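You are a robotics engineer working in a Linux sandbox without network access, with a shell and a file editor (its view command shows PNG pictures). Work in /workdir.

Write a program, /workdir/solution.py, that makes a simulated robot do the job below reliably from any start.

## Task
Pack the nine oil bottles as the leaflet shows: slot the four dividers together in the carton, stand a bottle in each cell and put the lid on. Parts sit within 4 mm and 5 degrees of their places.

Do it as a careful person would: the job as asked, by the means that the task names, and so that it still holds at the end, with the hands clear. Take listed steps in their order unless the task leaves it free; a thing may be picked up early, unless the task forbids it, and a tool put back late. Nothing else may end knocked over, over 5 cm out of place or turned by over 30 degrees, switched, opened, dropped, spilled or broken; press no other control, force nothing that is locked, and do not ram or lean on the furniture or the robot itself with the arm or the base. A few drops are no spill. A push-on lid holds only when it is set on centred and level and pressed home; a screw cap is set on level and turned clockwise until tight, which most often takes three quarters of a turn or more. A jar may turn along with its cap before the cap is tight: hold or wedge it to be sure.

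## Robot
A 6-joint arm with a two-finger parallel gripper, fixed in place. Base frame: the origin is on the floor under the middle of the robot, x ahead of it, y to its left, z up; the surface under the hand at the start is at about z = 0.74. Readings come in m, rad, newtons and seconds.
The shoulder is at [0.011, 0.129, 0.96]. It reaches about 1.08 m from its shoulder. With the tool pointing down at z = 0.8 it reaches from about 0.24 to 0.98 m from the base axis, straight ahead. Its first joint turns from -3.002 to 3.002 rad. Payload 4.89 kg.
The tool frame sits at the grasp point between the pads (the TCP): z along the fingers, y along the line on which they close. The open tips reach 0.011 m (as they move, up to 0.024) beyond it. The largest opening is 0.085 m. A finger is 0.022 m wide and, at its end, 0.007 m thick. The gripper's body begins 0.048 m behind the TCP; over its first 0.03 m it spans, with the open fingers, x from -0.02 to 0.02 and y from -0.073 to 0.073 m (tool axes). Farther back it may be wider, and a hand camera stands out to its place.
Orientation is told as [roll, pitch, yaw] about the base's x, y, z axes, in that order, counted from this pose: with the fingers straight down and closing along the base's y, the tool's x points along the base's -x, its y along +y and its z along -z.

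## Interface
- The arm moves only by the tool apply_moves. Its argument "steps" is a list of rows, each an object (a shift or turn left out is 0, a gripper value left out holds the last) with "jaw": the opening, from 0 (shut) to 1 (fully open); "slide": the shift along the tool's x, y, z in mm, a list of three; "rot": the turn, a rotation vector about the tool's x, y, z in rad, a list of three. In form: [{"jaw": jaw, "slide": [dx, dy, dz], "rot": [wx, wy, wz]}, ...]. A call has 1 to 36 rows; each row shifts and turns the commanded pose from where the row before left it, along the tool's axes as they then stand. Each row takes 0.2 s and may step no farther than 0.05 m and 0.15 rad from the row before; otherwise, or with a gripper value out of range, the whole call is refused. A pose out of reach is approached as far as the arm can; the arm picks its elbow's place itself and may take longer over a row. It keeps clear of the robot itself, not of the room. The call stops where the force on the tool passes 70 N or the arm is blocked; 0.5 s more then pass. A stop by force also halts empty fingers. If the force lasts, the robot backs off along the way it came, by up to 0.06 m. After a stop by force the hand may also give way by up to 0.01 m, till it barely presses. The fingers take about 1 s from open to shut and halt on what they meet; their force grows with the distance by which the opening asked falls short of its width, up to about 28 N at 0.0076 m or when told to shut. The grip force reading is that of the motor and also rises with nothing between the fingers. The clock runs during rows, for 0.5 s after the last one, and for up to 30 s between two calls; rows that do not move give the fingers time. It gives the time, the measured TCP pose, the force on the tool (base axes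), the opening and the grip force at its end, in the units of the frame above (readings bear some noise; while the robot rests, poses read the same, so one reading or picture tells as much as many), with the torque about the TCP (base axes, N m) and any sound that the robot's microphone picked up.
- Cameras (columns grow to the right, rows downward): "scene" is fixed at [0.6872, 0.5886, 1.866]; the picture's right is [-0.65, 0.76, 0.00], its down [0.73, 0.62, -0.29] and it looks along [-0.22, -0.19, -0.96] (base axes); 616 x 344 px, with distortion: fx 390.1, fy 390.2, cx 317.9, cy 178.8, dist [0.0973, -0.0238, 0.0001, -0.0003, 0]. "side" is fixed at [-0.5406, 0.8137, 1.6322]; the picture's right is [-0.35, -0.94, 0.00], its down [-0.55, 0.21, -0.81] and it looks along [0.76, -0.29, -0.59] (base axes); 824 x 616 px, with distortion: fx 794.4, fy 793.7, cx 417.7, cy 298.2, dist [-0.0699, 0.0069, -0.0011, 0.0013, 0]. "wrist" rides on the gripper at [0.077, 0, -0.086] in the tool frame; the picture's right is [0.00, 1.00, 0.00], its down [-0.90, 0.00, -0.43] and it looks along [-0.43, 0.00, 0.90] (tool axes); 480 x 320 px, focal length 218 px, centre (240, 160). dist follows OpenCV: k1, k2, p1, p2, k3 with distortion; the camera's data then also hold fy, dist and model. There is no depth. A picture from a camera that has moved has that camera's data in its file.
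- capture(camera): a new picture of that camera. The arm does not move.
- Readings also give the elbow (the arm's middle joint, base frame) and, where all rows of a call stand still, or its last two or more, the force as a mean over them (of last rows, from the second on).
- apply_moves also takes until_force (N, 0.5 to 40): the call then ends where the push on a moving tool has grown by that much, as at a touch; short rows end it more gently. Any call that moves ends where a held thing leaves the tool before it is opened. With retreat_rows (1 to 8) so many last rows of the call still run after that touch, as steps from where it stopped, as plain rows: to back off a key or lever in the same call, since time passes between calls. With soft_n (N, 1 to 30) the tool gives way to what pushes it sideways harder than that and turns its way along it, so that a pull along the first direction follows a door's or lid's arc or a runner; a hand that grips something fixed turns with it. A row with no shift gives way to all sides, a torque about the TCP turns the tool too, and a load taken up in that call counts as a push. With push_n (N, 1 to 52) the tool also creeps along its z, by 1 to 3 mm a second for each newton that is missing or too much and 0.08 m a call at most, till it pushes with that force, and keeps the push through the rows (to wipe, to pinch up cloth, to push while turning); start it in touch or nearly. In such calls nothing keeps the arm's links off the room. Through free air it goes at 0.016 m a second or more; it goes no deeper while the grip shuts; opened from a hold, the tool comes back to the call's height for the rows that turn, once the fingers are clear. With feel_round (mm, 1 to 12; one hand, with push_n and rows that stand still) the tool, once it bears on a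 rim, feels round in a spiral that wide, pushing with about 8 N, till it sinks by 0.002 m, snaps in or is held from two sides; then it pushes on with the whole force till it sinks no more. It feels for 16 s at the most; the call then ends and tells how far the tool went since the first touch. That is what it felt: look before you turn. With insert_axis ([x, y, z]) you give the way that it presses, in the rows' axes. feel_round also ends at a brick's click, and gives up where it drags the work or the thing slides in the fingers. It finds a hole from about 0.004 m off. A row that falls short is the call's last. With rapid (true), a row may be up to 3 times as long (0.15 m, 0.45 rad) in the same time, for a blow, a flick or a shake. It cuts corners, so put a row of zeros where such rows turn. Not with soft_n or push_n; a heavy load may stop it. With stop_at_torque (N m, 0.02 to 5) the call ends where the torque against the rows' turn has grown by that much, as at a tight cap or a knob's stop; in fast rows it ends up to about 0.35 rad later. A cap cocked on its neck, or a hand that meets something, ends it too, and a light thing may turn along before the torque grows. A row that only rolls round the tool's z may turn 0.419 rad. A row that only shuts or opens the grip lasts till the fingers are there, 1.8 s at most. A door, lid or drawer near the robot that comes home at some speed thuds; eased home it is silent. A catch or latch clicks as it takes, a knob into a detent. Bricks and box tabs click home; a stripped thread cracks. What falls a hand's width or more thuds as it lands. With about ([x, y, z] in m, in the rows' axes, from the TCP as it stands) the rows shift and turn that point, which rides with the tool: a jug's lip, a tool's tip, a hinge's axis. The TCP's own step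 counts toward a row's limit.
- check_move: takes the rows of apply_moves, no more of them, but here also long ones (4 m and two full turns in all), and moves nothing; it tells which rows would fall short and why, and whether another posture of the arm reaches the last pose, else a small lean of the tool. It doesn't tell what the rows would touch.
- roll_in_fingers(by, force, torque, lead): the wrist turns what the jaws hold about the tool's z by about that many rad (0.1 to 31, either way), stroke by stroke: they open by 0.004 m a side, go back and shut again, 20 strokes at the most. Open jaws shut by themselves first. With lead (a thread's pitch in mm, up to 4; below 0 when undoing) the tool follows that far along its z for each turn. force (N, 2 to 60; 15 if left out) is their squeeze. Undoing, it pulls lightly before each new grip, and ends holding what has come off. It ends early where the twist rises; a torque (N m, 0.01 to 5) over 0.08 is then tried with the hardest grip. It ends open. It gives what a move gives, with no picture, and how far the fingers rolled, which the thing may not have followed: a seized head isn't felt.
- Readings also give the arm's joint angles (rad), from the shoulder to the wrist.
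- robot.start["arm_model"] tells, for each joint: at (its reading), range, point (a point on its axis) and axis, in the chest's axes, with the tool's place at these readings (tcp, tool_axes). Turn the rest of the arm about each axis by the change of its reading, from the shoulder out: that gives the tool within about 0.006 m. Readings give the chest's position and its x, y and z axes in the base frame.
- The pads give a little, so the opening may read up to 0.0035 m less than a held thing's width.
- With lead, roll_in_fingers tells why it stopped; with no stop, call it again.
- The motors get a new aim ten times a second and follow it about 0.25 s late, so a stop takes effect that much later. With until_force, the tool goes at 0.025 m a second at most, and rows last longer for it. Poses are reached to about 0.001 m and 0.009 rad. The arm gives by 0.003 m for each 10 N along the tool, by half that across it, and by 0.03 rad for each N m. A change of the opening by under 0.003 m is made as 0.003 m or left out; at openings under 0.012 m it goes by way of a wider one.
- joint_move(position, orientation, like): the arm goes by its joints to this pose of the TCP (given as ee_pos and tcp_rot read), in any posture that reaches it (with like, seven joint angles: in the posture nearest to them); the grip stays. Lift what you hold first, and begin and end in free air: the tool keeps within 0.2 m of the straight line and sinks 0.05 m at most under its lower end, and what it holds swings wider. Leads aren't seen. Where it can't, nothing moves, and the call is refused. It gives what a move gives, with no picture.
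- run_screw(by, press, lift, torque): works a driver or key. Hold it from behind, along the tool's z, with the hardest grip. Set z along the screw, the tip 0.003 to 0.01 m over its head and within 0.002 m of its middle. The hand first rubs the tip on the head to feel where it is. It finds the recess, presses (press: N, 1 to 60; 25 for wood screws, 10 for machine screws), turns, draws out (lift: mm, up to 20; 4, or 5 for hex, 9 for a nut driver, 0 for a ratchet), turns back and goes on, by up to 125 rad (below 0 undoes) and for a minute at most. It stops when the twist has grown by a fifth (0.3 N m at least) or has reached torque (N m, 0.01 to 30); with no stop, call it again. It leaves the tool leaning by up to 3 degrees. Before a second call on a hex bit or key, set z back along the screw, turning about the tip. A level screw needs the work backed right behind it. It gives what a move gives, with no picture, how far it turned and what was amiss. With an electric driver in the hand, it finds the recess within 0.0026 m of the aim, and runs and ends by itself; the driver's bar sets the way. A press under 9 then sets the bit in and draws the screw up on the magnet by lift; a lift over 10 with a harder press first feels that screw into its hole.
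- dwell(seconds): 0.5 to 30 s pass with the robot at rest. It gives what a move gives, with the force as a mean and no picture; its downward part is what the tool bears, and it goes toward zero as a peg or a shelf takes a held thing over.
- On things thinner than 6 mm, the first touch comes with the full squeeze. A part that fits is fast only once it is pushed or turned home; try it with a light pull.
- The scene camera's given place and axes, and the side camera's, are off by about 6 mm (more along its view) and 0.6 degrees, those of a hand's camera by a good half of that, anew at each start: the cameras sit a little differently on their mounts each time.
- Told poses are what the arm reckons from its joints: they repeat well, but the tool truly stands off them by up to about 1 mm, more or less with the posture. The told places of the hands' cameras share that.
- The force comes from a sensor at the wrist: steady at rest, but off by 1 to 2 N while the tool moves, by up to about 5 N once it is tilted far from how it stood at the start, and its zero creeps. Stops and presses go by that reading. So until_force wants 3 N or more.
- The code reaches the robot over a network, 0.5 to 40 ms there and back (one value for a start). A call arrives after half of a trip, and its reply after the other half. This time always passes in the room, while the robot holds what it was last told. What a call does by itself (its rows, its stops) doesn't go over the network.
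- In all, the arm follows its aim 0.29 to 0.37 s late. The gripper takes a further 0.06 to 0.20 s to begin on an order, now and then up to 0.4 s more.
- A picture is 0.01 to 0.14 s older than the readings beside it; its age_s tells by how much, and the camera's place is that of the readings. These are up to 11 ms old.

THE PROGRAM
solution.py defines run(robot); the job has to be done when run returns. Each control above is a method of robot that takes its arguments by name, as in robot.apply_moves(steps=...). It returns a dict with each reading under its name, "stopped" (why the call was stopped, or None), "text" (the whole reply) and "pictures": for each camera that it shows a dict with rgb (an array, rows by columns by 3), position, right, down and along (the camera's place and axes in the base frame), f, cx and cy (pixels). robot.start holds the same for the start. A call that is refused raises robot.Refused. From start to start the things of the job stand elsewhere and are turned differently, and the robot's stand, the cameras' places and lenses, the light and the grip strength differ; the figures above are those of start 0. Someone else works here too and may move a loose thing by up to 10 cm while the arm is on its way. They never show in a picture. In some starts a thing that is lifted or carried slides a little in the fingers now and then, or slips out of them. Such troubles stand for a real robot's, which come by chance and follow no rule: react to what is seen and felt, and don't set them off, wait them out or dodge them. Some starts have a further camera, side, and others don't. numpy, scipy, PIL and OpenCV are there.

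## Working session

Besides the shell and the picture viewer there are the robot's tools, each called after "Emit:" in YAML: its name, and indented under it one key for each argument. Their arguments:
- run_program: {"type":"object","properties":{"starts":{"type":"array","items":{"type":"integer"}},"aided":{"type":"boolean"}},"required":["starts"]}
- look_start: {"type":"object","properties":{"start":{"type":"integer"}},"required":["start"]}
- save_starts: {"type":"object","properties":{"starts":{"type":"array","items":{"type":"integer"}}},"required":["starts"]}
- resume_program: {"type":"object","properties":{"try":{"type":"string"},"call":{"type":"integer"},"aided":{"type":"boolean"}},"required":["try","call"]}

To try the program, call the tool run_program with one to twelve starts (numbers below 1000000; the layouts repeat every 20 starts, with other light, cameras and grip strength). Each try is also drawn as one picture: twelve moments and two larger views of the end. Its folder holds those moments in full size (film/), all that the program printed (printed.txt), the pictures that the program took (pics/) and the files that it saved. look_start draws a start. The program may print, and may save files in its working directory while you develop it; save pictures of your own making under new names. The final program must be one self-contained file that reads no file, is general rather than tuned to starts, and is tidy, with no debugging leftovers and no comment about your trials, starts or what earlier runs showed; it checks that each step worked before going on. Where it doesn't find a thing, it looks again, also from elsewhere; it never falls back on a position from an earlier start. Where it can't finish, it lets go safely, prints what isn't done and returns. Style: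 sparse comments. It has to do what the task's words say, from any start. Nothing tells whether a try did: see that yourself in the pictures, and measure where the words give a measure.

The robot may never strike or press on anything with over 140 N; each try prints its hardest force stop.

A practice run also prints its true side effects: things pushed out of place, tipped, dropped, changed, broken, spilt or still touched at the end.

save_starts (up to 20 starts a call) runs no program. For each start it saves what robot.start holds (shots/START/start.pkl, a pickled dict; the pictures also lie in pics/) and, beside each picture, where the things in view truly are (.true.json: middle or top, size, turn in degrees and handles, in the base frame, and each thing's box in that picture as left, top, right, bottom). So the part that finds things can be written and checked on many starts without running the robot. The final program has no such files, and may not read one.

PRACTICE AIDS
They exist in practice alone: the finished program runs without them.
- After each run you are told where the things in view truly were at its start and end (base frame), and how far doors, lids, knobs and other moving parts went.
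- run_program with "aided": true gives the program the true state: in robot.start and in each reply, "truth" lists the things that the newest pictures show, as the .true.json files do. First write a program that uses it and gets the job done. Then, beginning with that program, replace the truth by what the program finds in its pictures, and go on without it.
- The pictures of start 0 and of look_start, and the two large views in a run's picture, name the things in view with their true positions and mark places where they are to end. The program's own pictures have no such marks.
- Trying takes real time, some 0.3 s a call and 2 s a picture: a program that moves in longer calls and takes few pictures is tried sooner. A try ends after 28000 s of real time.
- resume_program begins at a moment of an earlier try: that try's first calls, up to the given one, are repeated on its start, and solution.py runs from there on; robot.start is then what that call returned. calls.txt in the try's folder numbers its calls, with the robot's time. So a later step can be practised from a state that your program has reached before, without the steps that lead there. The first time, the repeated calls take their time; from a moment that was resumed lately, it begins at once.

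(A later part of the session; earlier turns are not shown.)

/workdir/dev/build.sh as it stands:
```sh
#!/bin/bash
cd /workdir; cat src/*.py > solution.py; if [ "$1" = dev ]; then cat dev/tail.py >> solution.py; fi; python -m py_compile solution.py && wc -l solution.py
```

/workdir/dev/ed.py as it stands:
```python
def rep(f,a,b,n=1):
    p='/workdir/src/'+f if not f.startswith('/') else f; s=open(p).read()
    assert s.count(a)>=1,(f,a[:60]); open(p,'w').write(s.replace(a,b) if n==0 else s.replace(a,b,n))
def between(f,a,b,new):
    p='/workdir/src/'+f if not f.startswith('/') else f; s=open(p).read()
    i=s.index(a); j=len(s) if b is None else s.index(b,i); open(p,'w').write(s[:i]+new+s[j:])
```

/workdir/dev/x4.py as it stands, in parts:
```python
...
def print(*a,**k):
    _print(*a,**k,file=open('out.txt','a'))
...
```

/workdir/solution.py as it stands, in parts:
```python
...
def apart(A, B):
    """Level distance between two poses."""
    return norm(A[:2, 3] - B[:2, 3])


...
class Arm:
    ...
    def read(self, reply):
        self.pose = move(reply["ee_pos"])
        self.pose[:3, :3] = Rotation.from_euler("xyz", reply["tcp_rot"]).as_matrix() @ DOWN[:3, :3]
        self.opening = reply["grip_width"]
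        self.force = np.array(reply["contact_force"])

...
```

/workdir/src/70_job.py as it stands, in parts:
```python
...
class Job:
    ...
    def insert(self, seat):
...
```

```bash
cd /workdir && cat src/65_scene.py src/70_job.py
```

```text
# ---------------------------------------------------------------- what is where

class Scene:
    """The carton, what is packed in it and what still waits on the table."""

    def __init__(self, arm, eyes):
        self.arm, self.eyes = arm, eyes
        self.carton = self.home = None
        self.packed, self.loose = [], []
        self.last_seen = {}
        self.spots = []  # where bottles have stood

    def contents(self, carton):
        return [Part(step.kind, carton @ step.pose) for step in self.packed]

    def solids(self, without=None):
        parts = [Part(CARTON_KIND, self.carton)] + self.contents(self.carton) + self.loose
        return solids_of([part for part in parts if part is not without])

    def waiting(self, kind):
        return [part for part in self.loose if part.kind is kind]

    def forget(self, part):
        self.last_seen[part.kind] = part.pose[:2, 3]
        self.loose = [other for other in self.loose if other is not part
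                      and not (part.kind in DIVIDER_KINDS and other.kind in DIVIDER_KINDS)]

    def sweep(self, centre):
        """Places to look at, on both sides of a place."""
        angle = self.arm.polar(standing(centre, 0))[1]
        return [self.arm.base[:2] + radius * np.array([np.cos(angle + side), np.sin(angle + side)])
                for radius, side in ((0.7, -0.28), (0.92, -0.28), (0.88, 0.3), (0.7, 0.6), (0.62, 0.2))]

    def see_carton(self, view, centre=None, reach=0.13):
        """Brings the carton's pose up to date, if the view shows it."""
        known = self.carton
        centre = known[:2, 3] if centre is None else centre

        def guesses():
            if known is not None:
                yield known, LIKELY
            for pose in self.eyes.candidates(view, CARTON_KIND, centre, reach, 2):
                yield (pose if known is None else turned_like(pose, known, CARTON_KIND)), SURE

        for guess, need in guesses():
            pose = self.eyes.confirm(view.without(bodies_of(self.contents(guess))), CARTON_KIND, guess, need)
            if pose is not None:
                self.carton = standing(pose[:2, 3], self.eyes.table, heading(pose))
                if known is None or apart(pose, known) > 0.02:
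                    self.home = self.carton
                return True
        return False

    def find_carton(self, centre, distance=0.42):
        for place in [centre] + self.sweep(centre):
            view = self.eyes.look_at(place, distance)
            if self.see_carton(view, place, 0.3):
                return view
            distance = 0.42
        raise Failed("the carton was not found")

    def calibrate(self, centre):
        for _ in range(3):
            views = [self.find_carton(centre)]
            centre = self.carton[:2, 3]
            views += [self.eyes.look_at(centre, *vantage)
                      for vantage in ((0.24, -1.3), (0.3, 0.2, 0.35), (0.24, 1.7), (0.21, 0.2))]
            carton = self.eyes.calibrate(views, self.carton)
            if carton is not None:
                self.carton = self.home = carton
                return
        raise Failed("the carton could not be measured")

    def note(self, view, kind, centre, reach):
        """Adds the parts of a kind that a view shows on the table."""
        for pose in self.eyes.recognise(view, kind, centre, reach):
            if (np.abs((inv(self.carton) @ pose)[:2, 3]) < CARTON[:2]).all():
                continue
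            same = [part for part in self.waiting(kind) if kind is LID_KIND or apart(part.pose, pose) < 0.035]
            if same:
                same[0].pose = turned_like(pose, same[0].pose, kind)
            else:
                self.loose.append(Part(kind, pose))
                if kind is BOTTLE_KIND:
                    self.spots.append(pose)

    def note_stand(self, view, centre, reach):
        """Adds the dividers, if a view shows their stand and a closer look bears that out."""
        kinds = [step.kind for step in DIVIDER_STEPS if step not in self.packed]
        score, parts = self.eyes.stand(view, kinds, centre, reach)
        if score > 0.6:
            centre = np.mean([part.pose[:2, 3] for part in parts], 0)
            score, parts = self.eyes.stand(self.eyes.look_at(centre, 0.28), kinds, centre, 0.13)
            if score > 0.86:
                self.loose += parts

    def survey(self, wanted):
        """Looks round until it knows of so many waiting parts of each kind, or has looked everywhere."""
        places = [self.last_seen[kind] for kind in wanted if kind in self.last_seen]
        for place in places + self.sweep(self.carton[:2, 3]):
            short = [kind for kind, count in wanted.items() if len(self.waiting(kind)) < count]
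            if not short:
                return
            view = self.eyes.look_at(place, 0.4)
            self.note(view, BOTTLE_KIND, place, 0.4)
            if LID_KIND in short:
                self.note(view, LID_KIND, place, 0.3)
            if FALLEN_KIND in short:
                self.note(view.without(bodies_of(self.contents(self.carton))), FALLEN_KIND, place, 0.4)
            if any(kind in DIVIDER_KINDS for kind in short):
                self.note_stand(view, place, 0.3)


# ---------------------------------------------------------------- the job

HOVER = 0.08
OFFSETS = 0.0015 * np.array([(0, 0, 0), (0, 0, 0), (0, 1, 0), (0, -1, 0), (1, 0, 0), (-1, 0, 0), (0, 2, 0), (0, -2, 0)])
Plan = namedtuple("Plan", "cost grasp source target")


class Job:
    def __init__(self, robot):
        self.robot = robot
        self.arm = Arm(robot)
        self.eyes = Eyes(robot, self.arm)
        self.scene = Scene(self.arm, self.eyes)
        self.steps = DIVIDER_STEPS + BOTTLE_STEPS + [LID_STEP]
        self.placed = Counter()  # how often each step has been done
        self.part = None  # the part in the hand, as it stood
        self.gripped = self.held = None  # its pose in the tool's frame, at first and now

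    @property
    def todo(self):
        return [step for step in self.steps if step not in self.scene.packed]

    # ------------------------------------------------------------ planning

    def ways(self, kind, pose):
        """The poses that look the same as a part's, each with a cost."""
        if not kind.round:
            return [(0, pose @ turn(Z * spin)) for spin in np.arange(0, 2 * np.pi, kind.period)]
        return [(0.3 * abs(spin - 0.15), standing(pose[:2, 3], pose[2, 3], self.arm.outward(pose) + spin))
                for spin in np.arange(-1.35, 1.7, 0.25)]

    def best_way(self, kind, ways, grasp, solids):
        """The cheapest way that the arm reaches with room for the open hand, as (cost, pose)."""
        best = (np.inf, None)
        for cost, pose in sorted(ways, key=lambda way: way[0]):
            tool = pose @ grasp
            if cost < best[0] and self.arm.reaches(tool) and self.arm.reaches(raised(tool, kind.lift)):
                room = self.arm.room(tool, kind.opening, solids, self.eyes.table)
                cost += 100 * max(0.01 - room, 0)
                if room > 0.001 and cost < best[0]:
                    best = (cost, pose)
        return best

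    def plan(self, kind, grasps, sources, targets, solids):
        best = Plan(np.inf, None, None, None)
        for cost, grasp in sorted(grasps, key=lambda grasp: grasp[0]):
            if cost >= best.cost:
                break
            taking, source = self.best_way(kind, sources, grasp, solids)
            if cost + taking < best.cost:
                leaving, target = self.best_way(kind, targets, grasp, solids)
                if cost + taking + leaving < best.cost:
                    best = Plan(cost + taking + leaving, grasp, source, target)
        return best

    def choose(self, kind, targets):
        """A part for one of some targets, and how to take it."""
        scene = self.scene
        if not scene.waiting(kind):
            scene.survey({kind: 1})
        if not scene.waiting(kind):
            raise Failed(f"no {kind.name} was found")
        parts = ([part for part in scene.waiting(kind) if apart(part.pose, targets[0][1]) < 0.02]
                 or scene.waiting(kind)[:1 if kind in DIVIDER_KINDS else None])
        plans = [(part, self.plan(kind, kind.grasps, self.ways(kind, part.pose), targets, scene.solids(part)))
                 for part in parts]
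        part, plan = min(plans, key=lambda pair: pair[1].cost - self.arm.polar(pair[0].pose)[0])
        if plan.grasp is None:
            scene.forget(part)
            raise Failed(f"no grip takes the {kind.name} to its place")
        return part, plan

    def awkward(self, carton):
        """How many of the open places no easy grip would reach."""
        return sum(not any(self.arm.reaches(raised(pose @ grasp, step.kind.lift), 0.25)
                           for _, pose in self.ways(step.kind, carton @ step.pose)
                           for cost, grasp in step.kind.grasps if cost < 0.3)
                   for step in self.todo if step is not LID_STEP)

    def draw_carton_in(self):
        """Slides a carton that stands too far off a little closer, by its near wall."""
        arm, scene, kind = self.arm, self.scene, CARTON_KIND
        least, goal = self.awkward(scene.carton), None
        others = solids_of(scene.loose)
        foot = corners(CARTON)[[0, 2, 6, 4, 0]]
        foot = np.vstack([np.linspace(a, b, 15) for a, b in zip(foot, foot[1:])])
        shifts = [(x, y, yaw) for x, y in product(np.arange(-5, 6) * 0.007, repeat=2)
                  for yaw in np.arange(-2, 3) * 0.12 if np.hypot(x, y) < 0.036]
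        for x, y, yaw in sorted(shifts, key=lambda s: np.hypot(*s[:2]) + 0.11 * abs(s[2])):
            if not least:
                break
            pose = scene.home @ standing((x, y), 0, yaw)
            count = self.awkward(pose)
            if count < least and clearance(apply(pose, foot), others) > 0.006:
                least, goal = count, pose
        if goal is None:
            return
        walls = [turn(Z * yaw) @ standing((0, y), CARTON[2] + 0.006, flip) @ DOWN for flip in (0, np.pi)
                 for yaw, y in ((0, 0.0825), (0, -0.0825), (np.pi / 2, 0.086), (np.pi / 2, -0.086))]
        plan = self.plan(kind, [(10 * arm.polar(scene.carton @ wall)[0], wall) for wall in walls],
                         [(0, scene.carton)], [(0, goal)], others + solids_of(scene.contents(scene.carton)))
        if plan.grasp is None:
            return
        arm.travel(raised(scene.carton @ plan.grasp, kind.lift), kind.opening)
        if not arm.go(scene.carton @ plan.grasp, 0.005, until_force=5):
            arm.grip(0)
            if self.grips(kind):
                arm.go(goal @ plan.grasp, 0.003, until_force=20)
                scene.carton = goal
            arm.grip(kind.opening)
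        arm.go(raised(arm.aim, kind.lift))
        scene.find_carton(scene.carton[:2, 3], 0.26)

    # ------------------------------------------------------------ handling

    def grips(self, kind):
        return kind.widths[0] < self.arm.opening < kind.widths[1]

    def approach(self, kind, targets):
        """Brings the open fingers round a part. Returns the part and the plan."""
        arm, eyes, scene = self.arm, self.eyes, self.scene
        doubted = None
        for _ in range(5):
            part, plan = self.choose(kind, targets)
            arm.travel(backed(plan.source @ plan.grasp, HOVER), kind.opening)
            view = eyes.snap()
            pose = eyes.confirm(view, kind, plan.source, 0.4)
            if pose is None:
                scene.forget(part)
            else:
                part.pose = pose
            scene.note(view, BOTTLE_KIND, plan.source[:2, 3], 0.16)
            if pose is None or self.best_way(kind, [(0, pose)], plan.grasp, scene.solids(part))[1] is None:
                continue

            tool = pose @ plan.grasp
            arm.go(backed(tool, HOVER - 0.01))
            if not arm.go(tool, 0.005, until_force=5):
                # A close look may fail on a part that is still there, so it only counts once.
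                seen = eyes.confirm(eyes.snap(), kind, pose, spread=BETWEEN_FINGERS)
                if seen is not None and apart(seen, pose) < 0.004 or doubted is not None and apart(doubted, pose) < 0.003:
                    part.pose = pose
                    return part, plan
                doubted = pose
            arm.go(backed(tool, HOVER), 0.01)
        raise Failed(f"the {kind.name} could not be approached")

    def check_hold(self):
        """Looks how the part sits in the fingers. Returns the view, less the part."""
        kind = self.part.kind
        if not self.grips(kind):
            raise Failed(f"the {kind.name} slipped out of the fingers")
        view = self.eyes.snap()
        held = self.eyes.in_hand(view, kind, self.gripped) if kind in (BOTTLE_KIND, LID_KIND) else None
        if held is not None:
            self.held = held
        self.arm.safe_height = self.eyes.table + max(CARRY_HEIGHT + inv(self.held)[2, 3], EMPTY_HEIGHT)
        return view.without(bodies_of([Part(kind, self.eyes.tool(view) @ self.held)]))

    def pick(self, kind, targets):
        """Lifts a part. Returns the target that it can be taken to."""
        arm = self.arm
        part, plan = self.approach(kind, targets)
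        arm.grip(0)
        self.part, self.gripped, self.held = part, inv(plan.grasp), inv(plan.grasp)
        self.scene.loose.remove(part)
        if not self.grips(kind):
            raise Failed(f"the fingers missed the {kind.name}")
        arm.follow(line(arm.aim, raised(arm.aim, 0.02), 0.005)
                   + line(raised(arm.aim, 0.02), raised(arm.aim, kind.lift), 0.015))
        self.check_hold()
        return plan.target

    def hold_over(self, seat, height):
        """Takes the held part to a height over a seat, wherever the carton now is. Returns the seat's place."""
        arm, scene = self.arm, self.scene
        for _ in range(5):
            place = scene.carton @ seat
            if not arm.reaches(raised(place, height - 0.03) @ inv(self.held), 0.1):
                raise Failed("the carton is out of reach")
            arm.travel(arm.drawn_in(raised(place, height) @ inv(self.held)))
            view = self.check_hold()
            if self.part.kind is not LID_KIND and not scene.see_carton(view):
                scene.find_carton(scene.carton[:2, 3], 0.36)
            elif apart(scene.carton @ seat, place) < 0.008:
                return scene.carton @ seat
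        raise Failed("the carton could not be followed")

    def lower(self, place, entry, push):
        """Lowers the held part until it meets something, and returns how far above its place that is."""
        arm = self.arm
        arm.go(raised(place, (arm.aim @ self.held)[2, 3] - place[2, 3]) @ inv(self.held), 0.004)
        for pose, step in entry:
            if arm.follow(line(arm.aim, place @ pose @ inv(self.held), step, 0.015), until_force=push):
                break
        return (arm.pose @ self.held)[2, 3] - place[2, 3]

    def back_out(self, height):
        self.arm.go(self.arm.drawn_in(raised(self.arm.aim, height)), 0.005)

    def square_up(self, seat):
        """Stands the held divider on the carton's wall, which levels it and tells how far down it hangs."""
        arm, across = self.arm, seat[:3, 1] * (CARTON - WALL / 2)

        def cost(wall):
            tool = raised(self.scene.carton @ wall, 0.02) @ inv(self.held)
            twist = arm.joints(tool)[3] - arm.joints(self.scene.carton @ seat @ inv(self.held))[3]
            return not arm.reaches(tool), abs(twist) > 1, arm.polar(tool)[0]

        wall = min((standing(s * across, CARTON[2], heading(seat) + flip) for s in (1, -1) for flip in (0, np.pi)),
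                   key=cost)
        for aside in (0, 0.0015, -0.0015):
            place = self.hold_over(wall, 0.04) @ move(Y * aside)
            short = self.lower(place, straight_entry((-0.012, 0.002)), 9)
            if short > -0.0045:
                self.held = inv(self.arm.pose) @ raised(self.arm.pose @ self.held, -short)
                return
            self.back_out(0.04)
        raise Failed("the divider missed the carton's wall")

    def release(self, distance=HOVER):
        self.arm.grip(self.part.kind.opening)
        self.arm.go(backed(self.arm.aim, distance), 0.01)
        self.part, self.arm.safe_height = None, self.eyes.table + EMPTY_HEIGHT

    def insert(self, seat):
        kind = self.part.kind
        height = FLOOR + kind.lift - seat[2, 3]
        for offset in OFFSETS:
            if kind in DIVIDER_KINDS:
                self.square_up(seat)
            short = self.lower(self.hold_over(seat, height) @ move(offset), kind.entry, kind.push)
            if short < 0.008 or not self.grips(kind):
                return
            self.back_out(height - short)
            if kind is LID_KIND and short > 0.04:
                break
        if kind in DIVIDER_KINDS:
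            self.square_up(seat)
        raise Failed(f"the {kind.name} would not go in")

    def set_down(self, pose):
        """Lowers the held part to a pose on the table. Returns whether it got there."""
        arm, tool = self.arm, pose @ inv(self.held)
        arm.travel(arm.drawn_in(raised(tool, self.part.kind.lift)))
        for height, step in ((0.08, 0.005), (0.03, 0.005), (-0.025, 0.0025)):
            if arm.go(raised(tool, height), step, until_force=5):
                break
        return arm.pose[2, 3] < tool[2, 3] + 0.025

    def let_go(self):
        """Sets a held part back where it stood, and opens the hand."""
        part, arm = self.part, self.arm
        if part is None:
            return
        if self.grips(part.kind) and (arm.pose @ self.held)[2, 3] > part.pose[2, 3] + 0.005:
            self.set_down(part.pose)
        self.release(HOVER if arm.pose[2, 3] < self.eyes.table + 0.13 else 0.005)
        self.scene.forget(part)

    def stand_up(self):
        """Stands a fallen bottle on a free spot; one that lies awkwardly is first laid there with its cap inward."""
        scene = self.scene
        free = [(spot, clearance(spot[None, :3, 3], scene.solids())) for spot in scene.spots]
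        free.sort(key=lambda pair: abs(self.arm.polar(pair[0])[0] - 0.74) + 10 * max(0.12 - pair[1], 0))
        spots = [spot for spot, room in free[:3] if room > 0.06]
        if not spots:
            raise Failed("there is no free spot for a fallen bottle")
        targets = [(cost, pose @ inv(LAID)) for spot in spots for cost, pose in self.ways(BOTTLE_KIND, spot)]
        targets += [(3, standing(spot[:2, 3], spot[2, 3], self.arm.polar(spot)[1] + 0.2)) for spot in spots]
        target = self.pick(FALLEN_KIND, targets)
        if not self.set_down(target):
            scene.spots = [spot for spot in scene.spots if apart(spot, target) > 0.06]
            raise Failed("the spot for the fallen bottle is taken")
        self.release()
        scene.last_seen[BOTTLE_KIND] = scene.last_seen[FALLEN_KIND] = target[:2, 3]

    # ------------------------------------------------------------ checking

    def pressed_home(self, step):
        """Presses on a divider with shut fingers. Returns how far its top stays above its place."""
        arm = self.arm
        top = (self.scene.carton @ step.pose)[2, 3] + step.kind.size[2]

        def tip(tool):
            return apply(tool, hand_points(0))[:, 2].min()

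        arm.go(raised(arm.aim, top + 0.012 - tip(arm.aim)), 0.01)
        arm.grip(0)
        arm.go(raised(arm.aim, -0.022), 0.002, until_force=12)
        excess = tip(arm.pose) - top
        arm.go(raised(arm.aim, 0.03), 0.01)
        return excess

    def check_cell(self, view, step):
        """Books a cell as packed, or as still open. Returns whether a bottle stands in it."""
        scene = self.scene
        place = scene.carton @ step.pose
        pose = self.eyes.confirm(view, BOTTLE_KIND, place, edges=cap_edges)
        scene.loose = [part for part in scene.loose if apart(part.pose, place) > 0.02]
        scene.packed = [other for other in scene.packed if other is not step]
        if pose is None:
            return False
        if apart(pose, place) < (0.003 if self.placed[step] < 3 else 0.005):
            scene.packed.append(step)
        else:
            scene.loose.append(Part(BOTTLE_KIND, pose))
        return True

    def take_stock(self):
        """Measures the carton anew and checks every cell."""
        scene = self.scene
        view = scene.find_carton(scene.carton[:2, 3], 0.3)
        if all(step in scene.packed for step in DIVIDER_STEPS):
            for step in BOTTLE_STEPS:
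                self.check_cell(view, step)

    def lid_is_on(self):
        place = self.scene.carton @ LID_STEP.pose
        for spin, slope in ((0.2, 0.0), (1.0, 0.3)):
            view = self.eyes.look_at(place[:2, 3], 0.32, spin, slope)
            result = fit([view], lid_edges, place, (0.01, 0.01, 0.01, 0.05, 0.05, 0.1), (9, 5, 3, 1.5))
            if result.support >= LIKELY and result.pose[2, 3] < place[2, 3] + 0.006 and lean(result.pose) < 0.06:
                return True
        return False

    def pack(self, step):
        """Puts a step's part in. One that does not sit right stays waiting where it is, to be taken again."""
        scene, kind = self.scene, step.kind
        target = self.pick(kind, self.ways(kind, scene.carton @ step.pose))
        self.insert(inv(scene.carton) @ target)
        self.placed[step] += 1
        if kind is BOTTLE_KIND:
            self.release()
            view = self.eyes.snap()
            scene.see_carton(view.without(bodies_of([Part(kind, scene.carton @ step.pose)])), reach=0.01)
            if self.check_cell(view, step) and self.placed[step] < 4:
                return
        elif kind is LID_KIND:
            self.release(0.04)
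            if self.lid_is_on():
                scene.packed.append(step)
        else:
            self.release(0.002)
            excess = self.pressed_home(step)
            if abs(excess) < 0.0035:
                scene.packed.append(step)
            elif excess > 0:
                scene.loose.append(Part(kind, raised(scene.carton @ step.pose, excess)))
        if step not in scene.packed:
            raise Failed(f"the {kind.name} does not sit right")

    # ------------------------------------------------------------ the whole

    def prepare(self):
        arm, scene = self.arm, self.scene
        view = View(self.robot.start["pictures"]["scene"])
        middle = view.pose[:2, 3] + view.pose[:2, 2] * (TABLE - view.pose[2, 3]) / view.pose[2, 2]
        hints = [pose[:2, 3] for pose in self.eyes.candidates(view, CARTON_KIND, middle, 0.35, 1)] + [middle]
        # The hand comes out over the table before it turns.
        open_air = np.r_[arm.base[:2] + 0.55 * unit(hints[0] - arm.base[:2]), TABLE + 0.34]
        arm.go(move(open_air - arm.aim[:3, 3]) @ arm.aim, 0.04)
        scene.calibrate(hints[0])
        scene.survey({LONG_KIND: 2, BOTTLE_KIND: 9, LID_KIND: 1})
        far_first = sorted(BOTTLE_STEPS, key=lambda step: -arm.polar(scene.carton @ step.pose)[0])
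        self.steps = DIVIDER_STEPS + far_first + [LID_STEP]

    def advance(self):
        scene = self.scene
        if self.todo == [LID_STEP]:
            self.take_stock()
        step = self.todo[0]
        if step.kind is BOTTLE_KIND and not scene.waiting(BOTTLE_KIND):
            scene.survey({BOTTLE_KIND: 1})
            if not scene.waiting(BOTTLE_KIND):
                self.stand_up()
                return
        self.draw_carton_in()
        self.pack(step)

    def work(self):
        self.prepare()
        attempts, trouble = Counter(), Failed("a part would not stay in its place")
        while self.todo:
            attempts[len(self.todo)] += 1
            if attempts[len(self.todo)] > 8:
                raise trouble
            try:
                self.advance()
            except Failed as failure:
                trouble = failure
                self.let_go()
                self.take_stock()


def run(robot):
    job = Job(robot)
    try:
        job.work()
        print("Done: the dividers and the nine bottles are in the carton, and the lid is on.")
    except Exception as trouble:
        with suppress(Failed, robot.Refused):
            job.let_go()
            job.arm.go(job.arm.drawn_in(raised(job.arm.aim, 0.06)))
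        left = Counter(step.kind.name for step in job.todo)
        print(f"Stopped: {trouble}. Not packed: " + ", ".join(f"{n} x {name}" for name, n in left.items()))
```

```bash
cd /workdir && python - <<'E'
import sys; sys.path.insert(0,'dev')
from ed import rep
rep('70_job.py', """OFFSETS = 0.0015 * np.array([(0, 0, 0), (0, 0, 0), (0, 1, 0), (0, -1, 0), (1, 0, 0), (-1, 0, 0), (0, 2, 0), (0, -2, 0)])
""", """OFFSETS = [0.0015 * way for way in (0 * Y, 0 * Y, Y, -Y, X, -X, 2 * Y, -2 * Y)]  # of the tries to put a part in
""")
rep('70_job.py', """                if seen is not None and apart(seen, pose) < 0.004 or doubted is not None and apart(doubted, pose) < 0.003:
""", """                if ((seen is not None and apart(seen, pose) < 0.004)
                        or (doubted is not None and apart(doubted, pose) < 0.003)):
""")
s=open('src/20_view.py').read().rstrip('\n')+'\n'
open('src/20_view.py','w').write(s)
E
dev/build.sh; awk 'length>120{print FILENAME": "FNR": "length}' solution.py; python - <<'E'
import re
s=open('/workdir/solution.py').read()
print([s[:m.start()].count('\n') for m in re.finditer(r'\n{4,}',s)])
print('truth' in s, 'open(' in s, 'pickle' in s)
E
grep -n "#" solution.py | grep -v -- "-----" 
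```

```text
1398 solution.py
[]
False False False
22:CARTON = np.array([0.091, 0.084, 0.072])  # half length, half width, height
106:LAID = move([BOTTLE_TOP / 2, 0, BODY_RADIUS]) @ turn(-Y * np.pi / 2)  # a bottle in the frame of a fallen one
194:# A pattern is a list of level patches (colour, height, x, y, half length, half width, weight).
286:# A model gives, for the eye's place in the part's frame, rows of (point, tangent, outward, colour):
287:# the colour signal falls as one crosses the edge outward.
528:EMPTY_HEIGHT = 0.18  # of the TCP over the table, when the empty hand travels
529:CARRY_HEIGHT = 0.138  # of the underside of a carried part
606:            # The commanded pose is never told, so the estimate of it is drawn toward the readings.
656:    edges: object  # edge model
657:    solids: list  # for clearance, in the part's frame
658:    pattern: list = ()  # colour pattern
659:    period: float = np.pi  # the turn after which it looks the same; 0 if it is round
660:    grasps: list = ()  # (cost, tool pose in the part's frame)
662:    widths: tuple = (0, 0)  # what the jaws may read when they hold it
663:    lift: float = 0.125  # how far straight up it must be able to go
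664:    entry: list = ()  # (pose relative to its seat, length of the rows that lead there)
665:    push: float = 5.0  # N, at which it has met something
753:# A step is a part with its pose in the carton's frame.
783:# How far a part may be shifted and turned from where it is thought to be.
789:SURE, FAIR, LIKELY = 0.55, 0.45, 0.3  # support asked of a fit; the most of a new sighting
889:        self.spots = []  # where bottles have stood
995:OFFSETS = [0.0015 * way for way in (0 * Y, 0 * Y, Y, -Y, X, -X, 2 * Y, -2 * Y)]  # of the tries to put a part in
1006:        self.placed = Counter()  # how often each step has been done
1007:        self.part = None  # the part in the hand, as it stood
1008:        self.gripped = self.held = None  # its pose in the tool's frame, at first and now
1130:                # A close look may fail on a part that is still there, so it only counts once.
1352:        # The hand comes out over the table before it turns.
```

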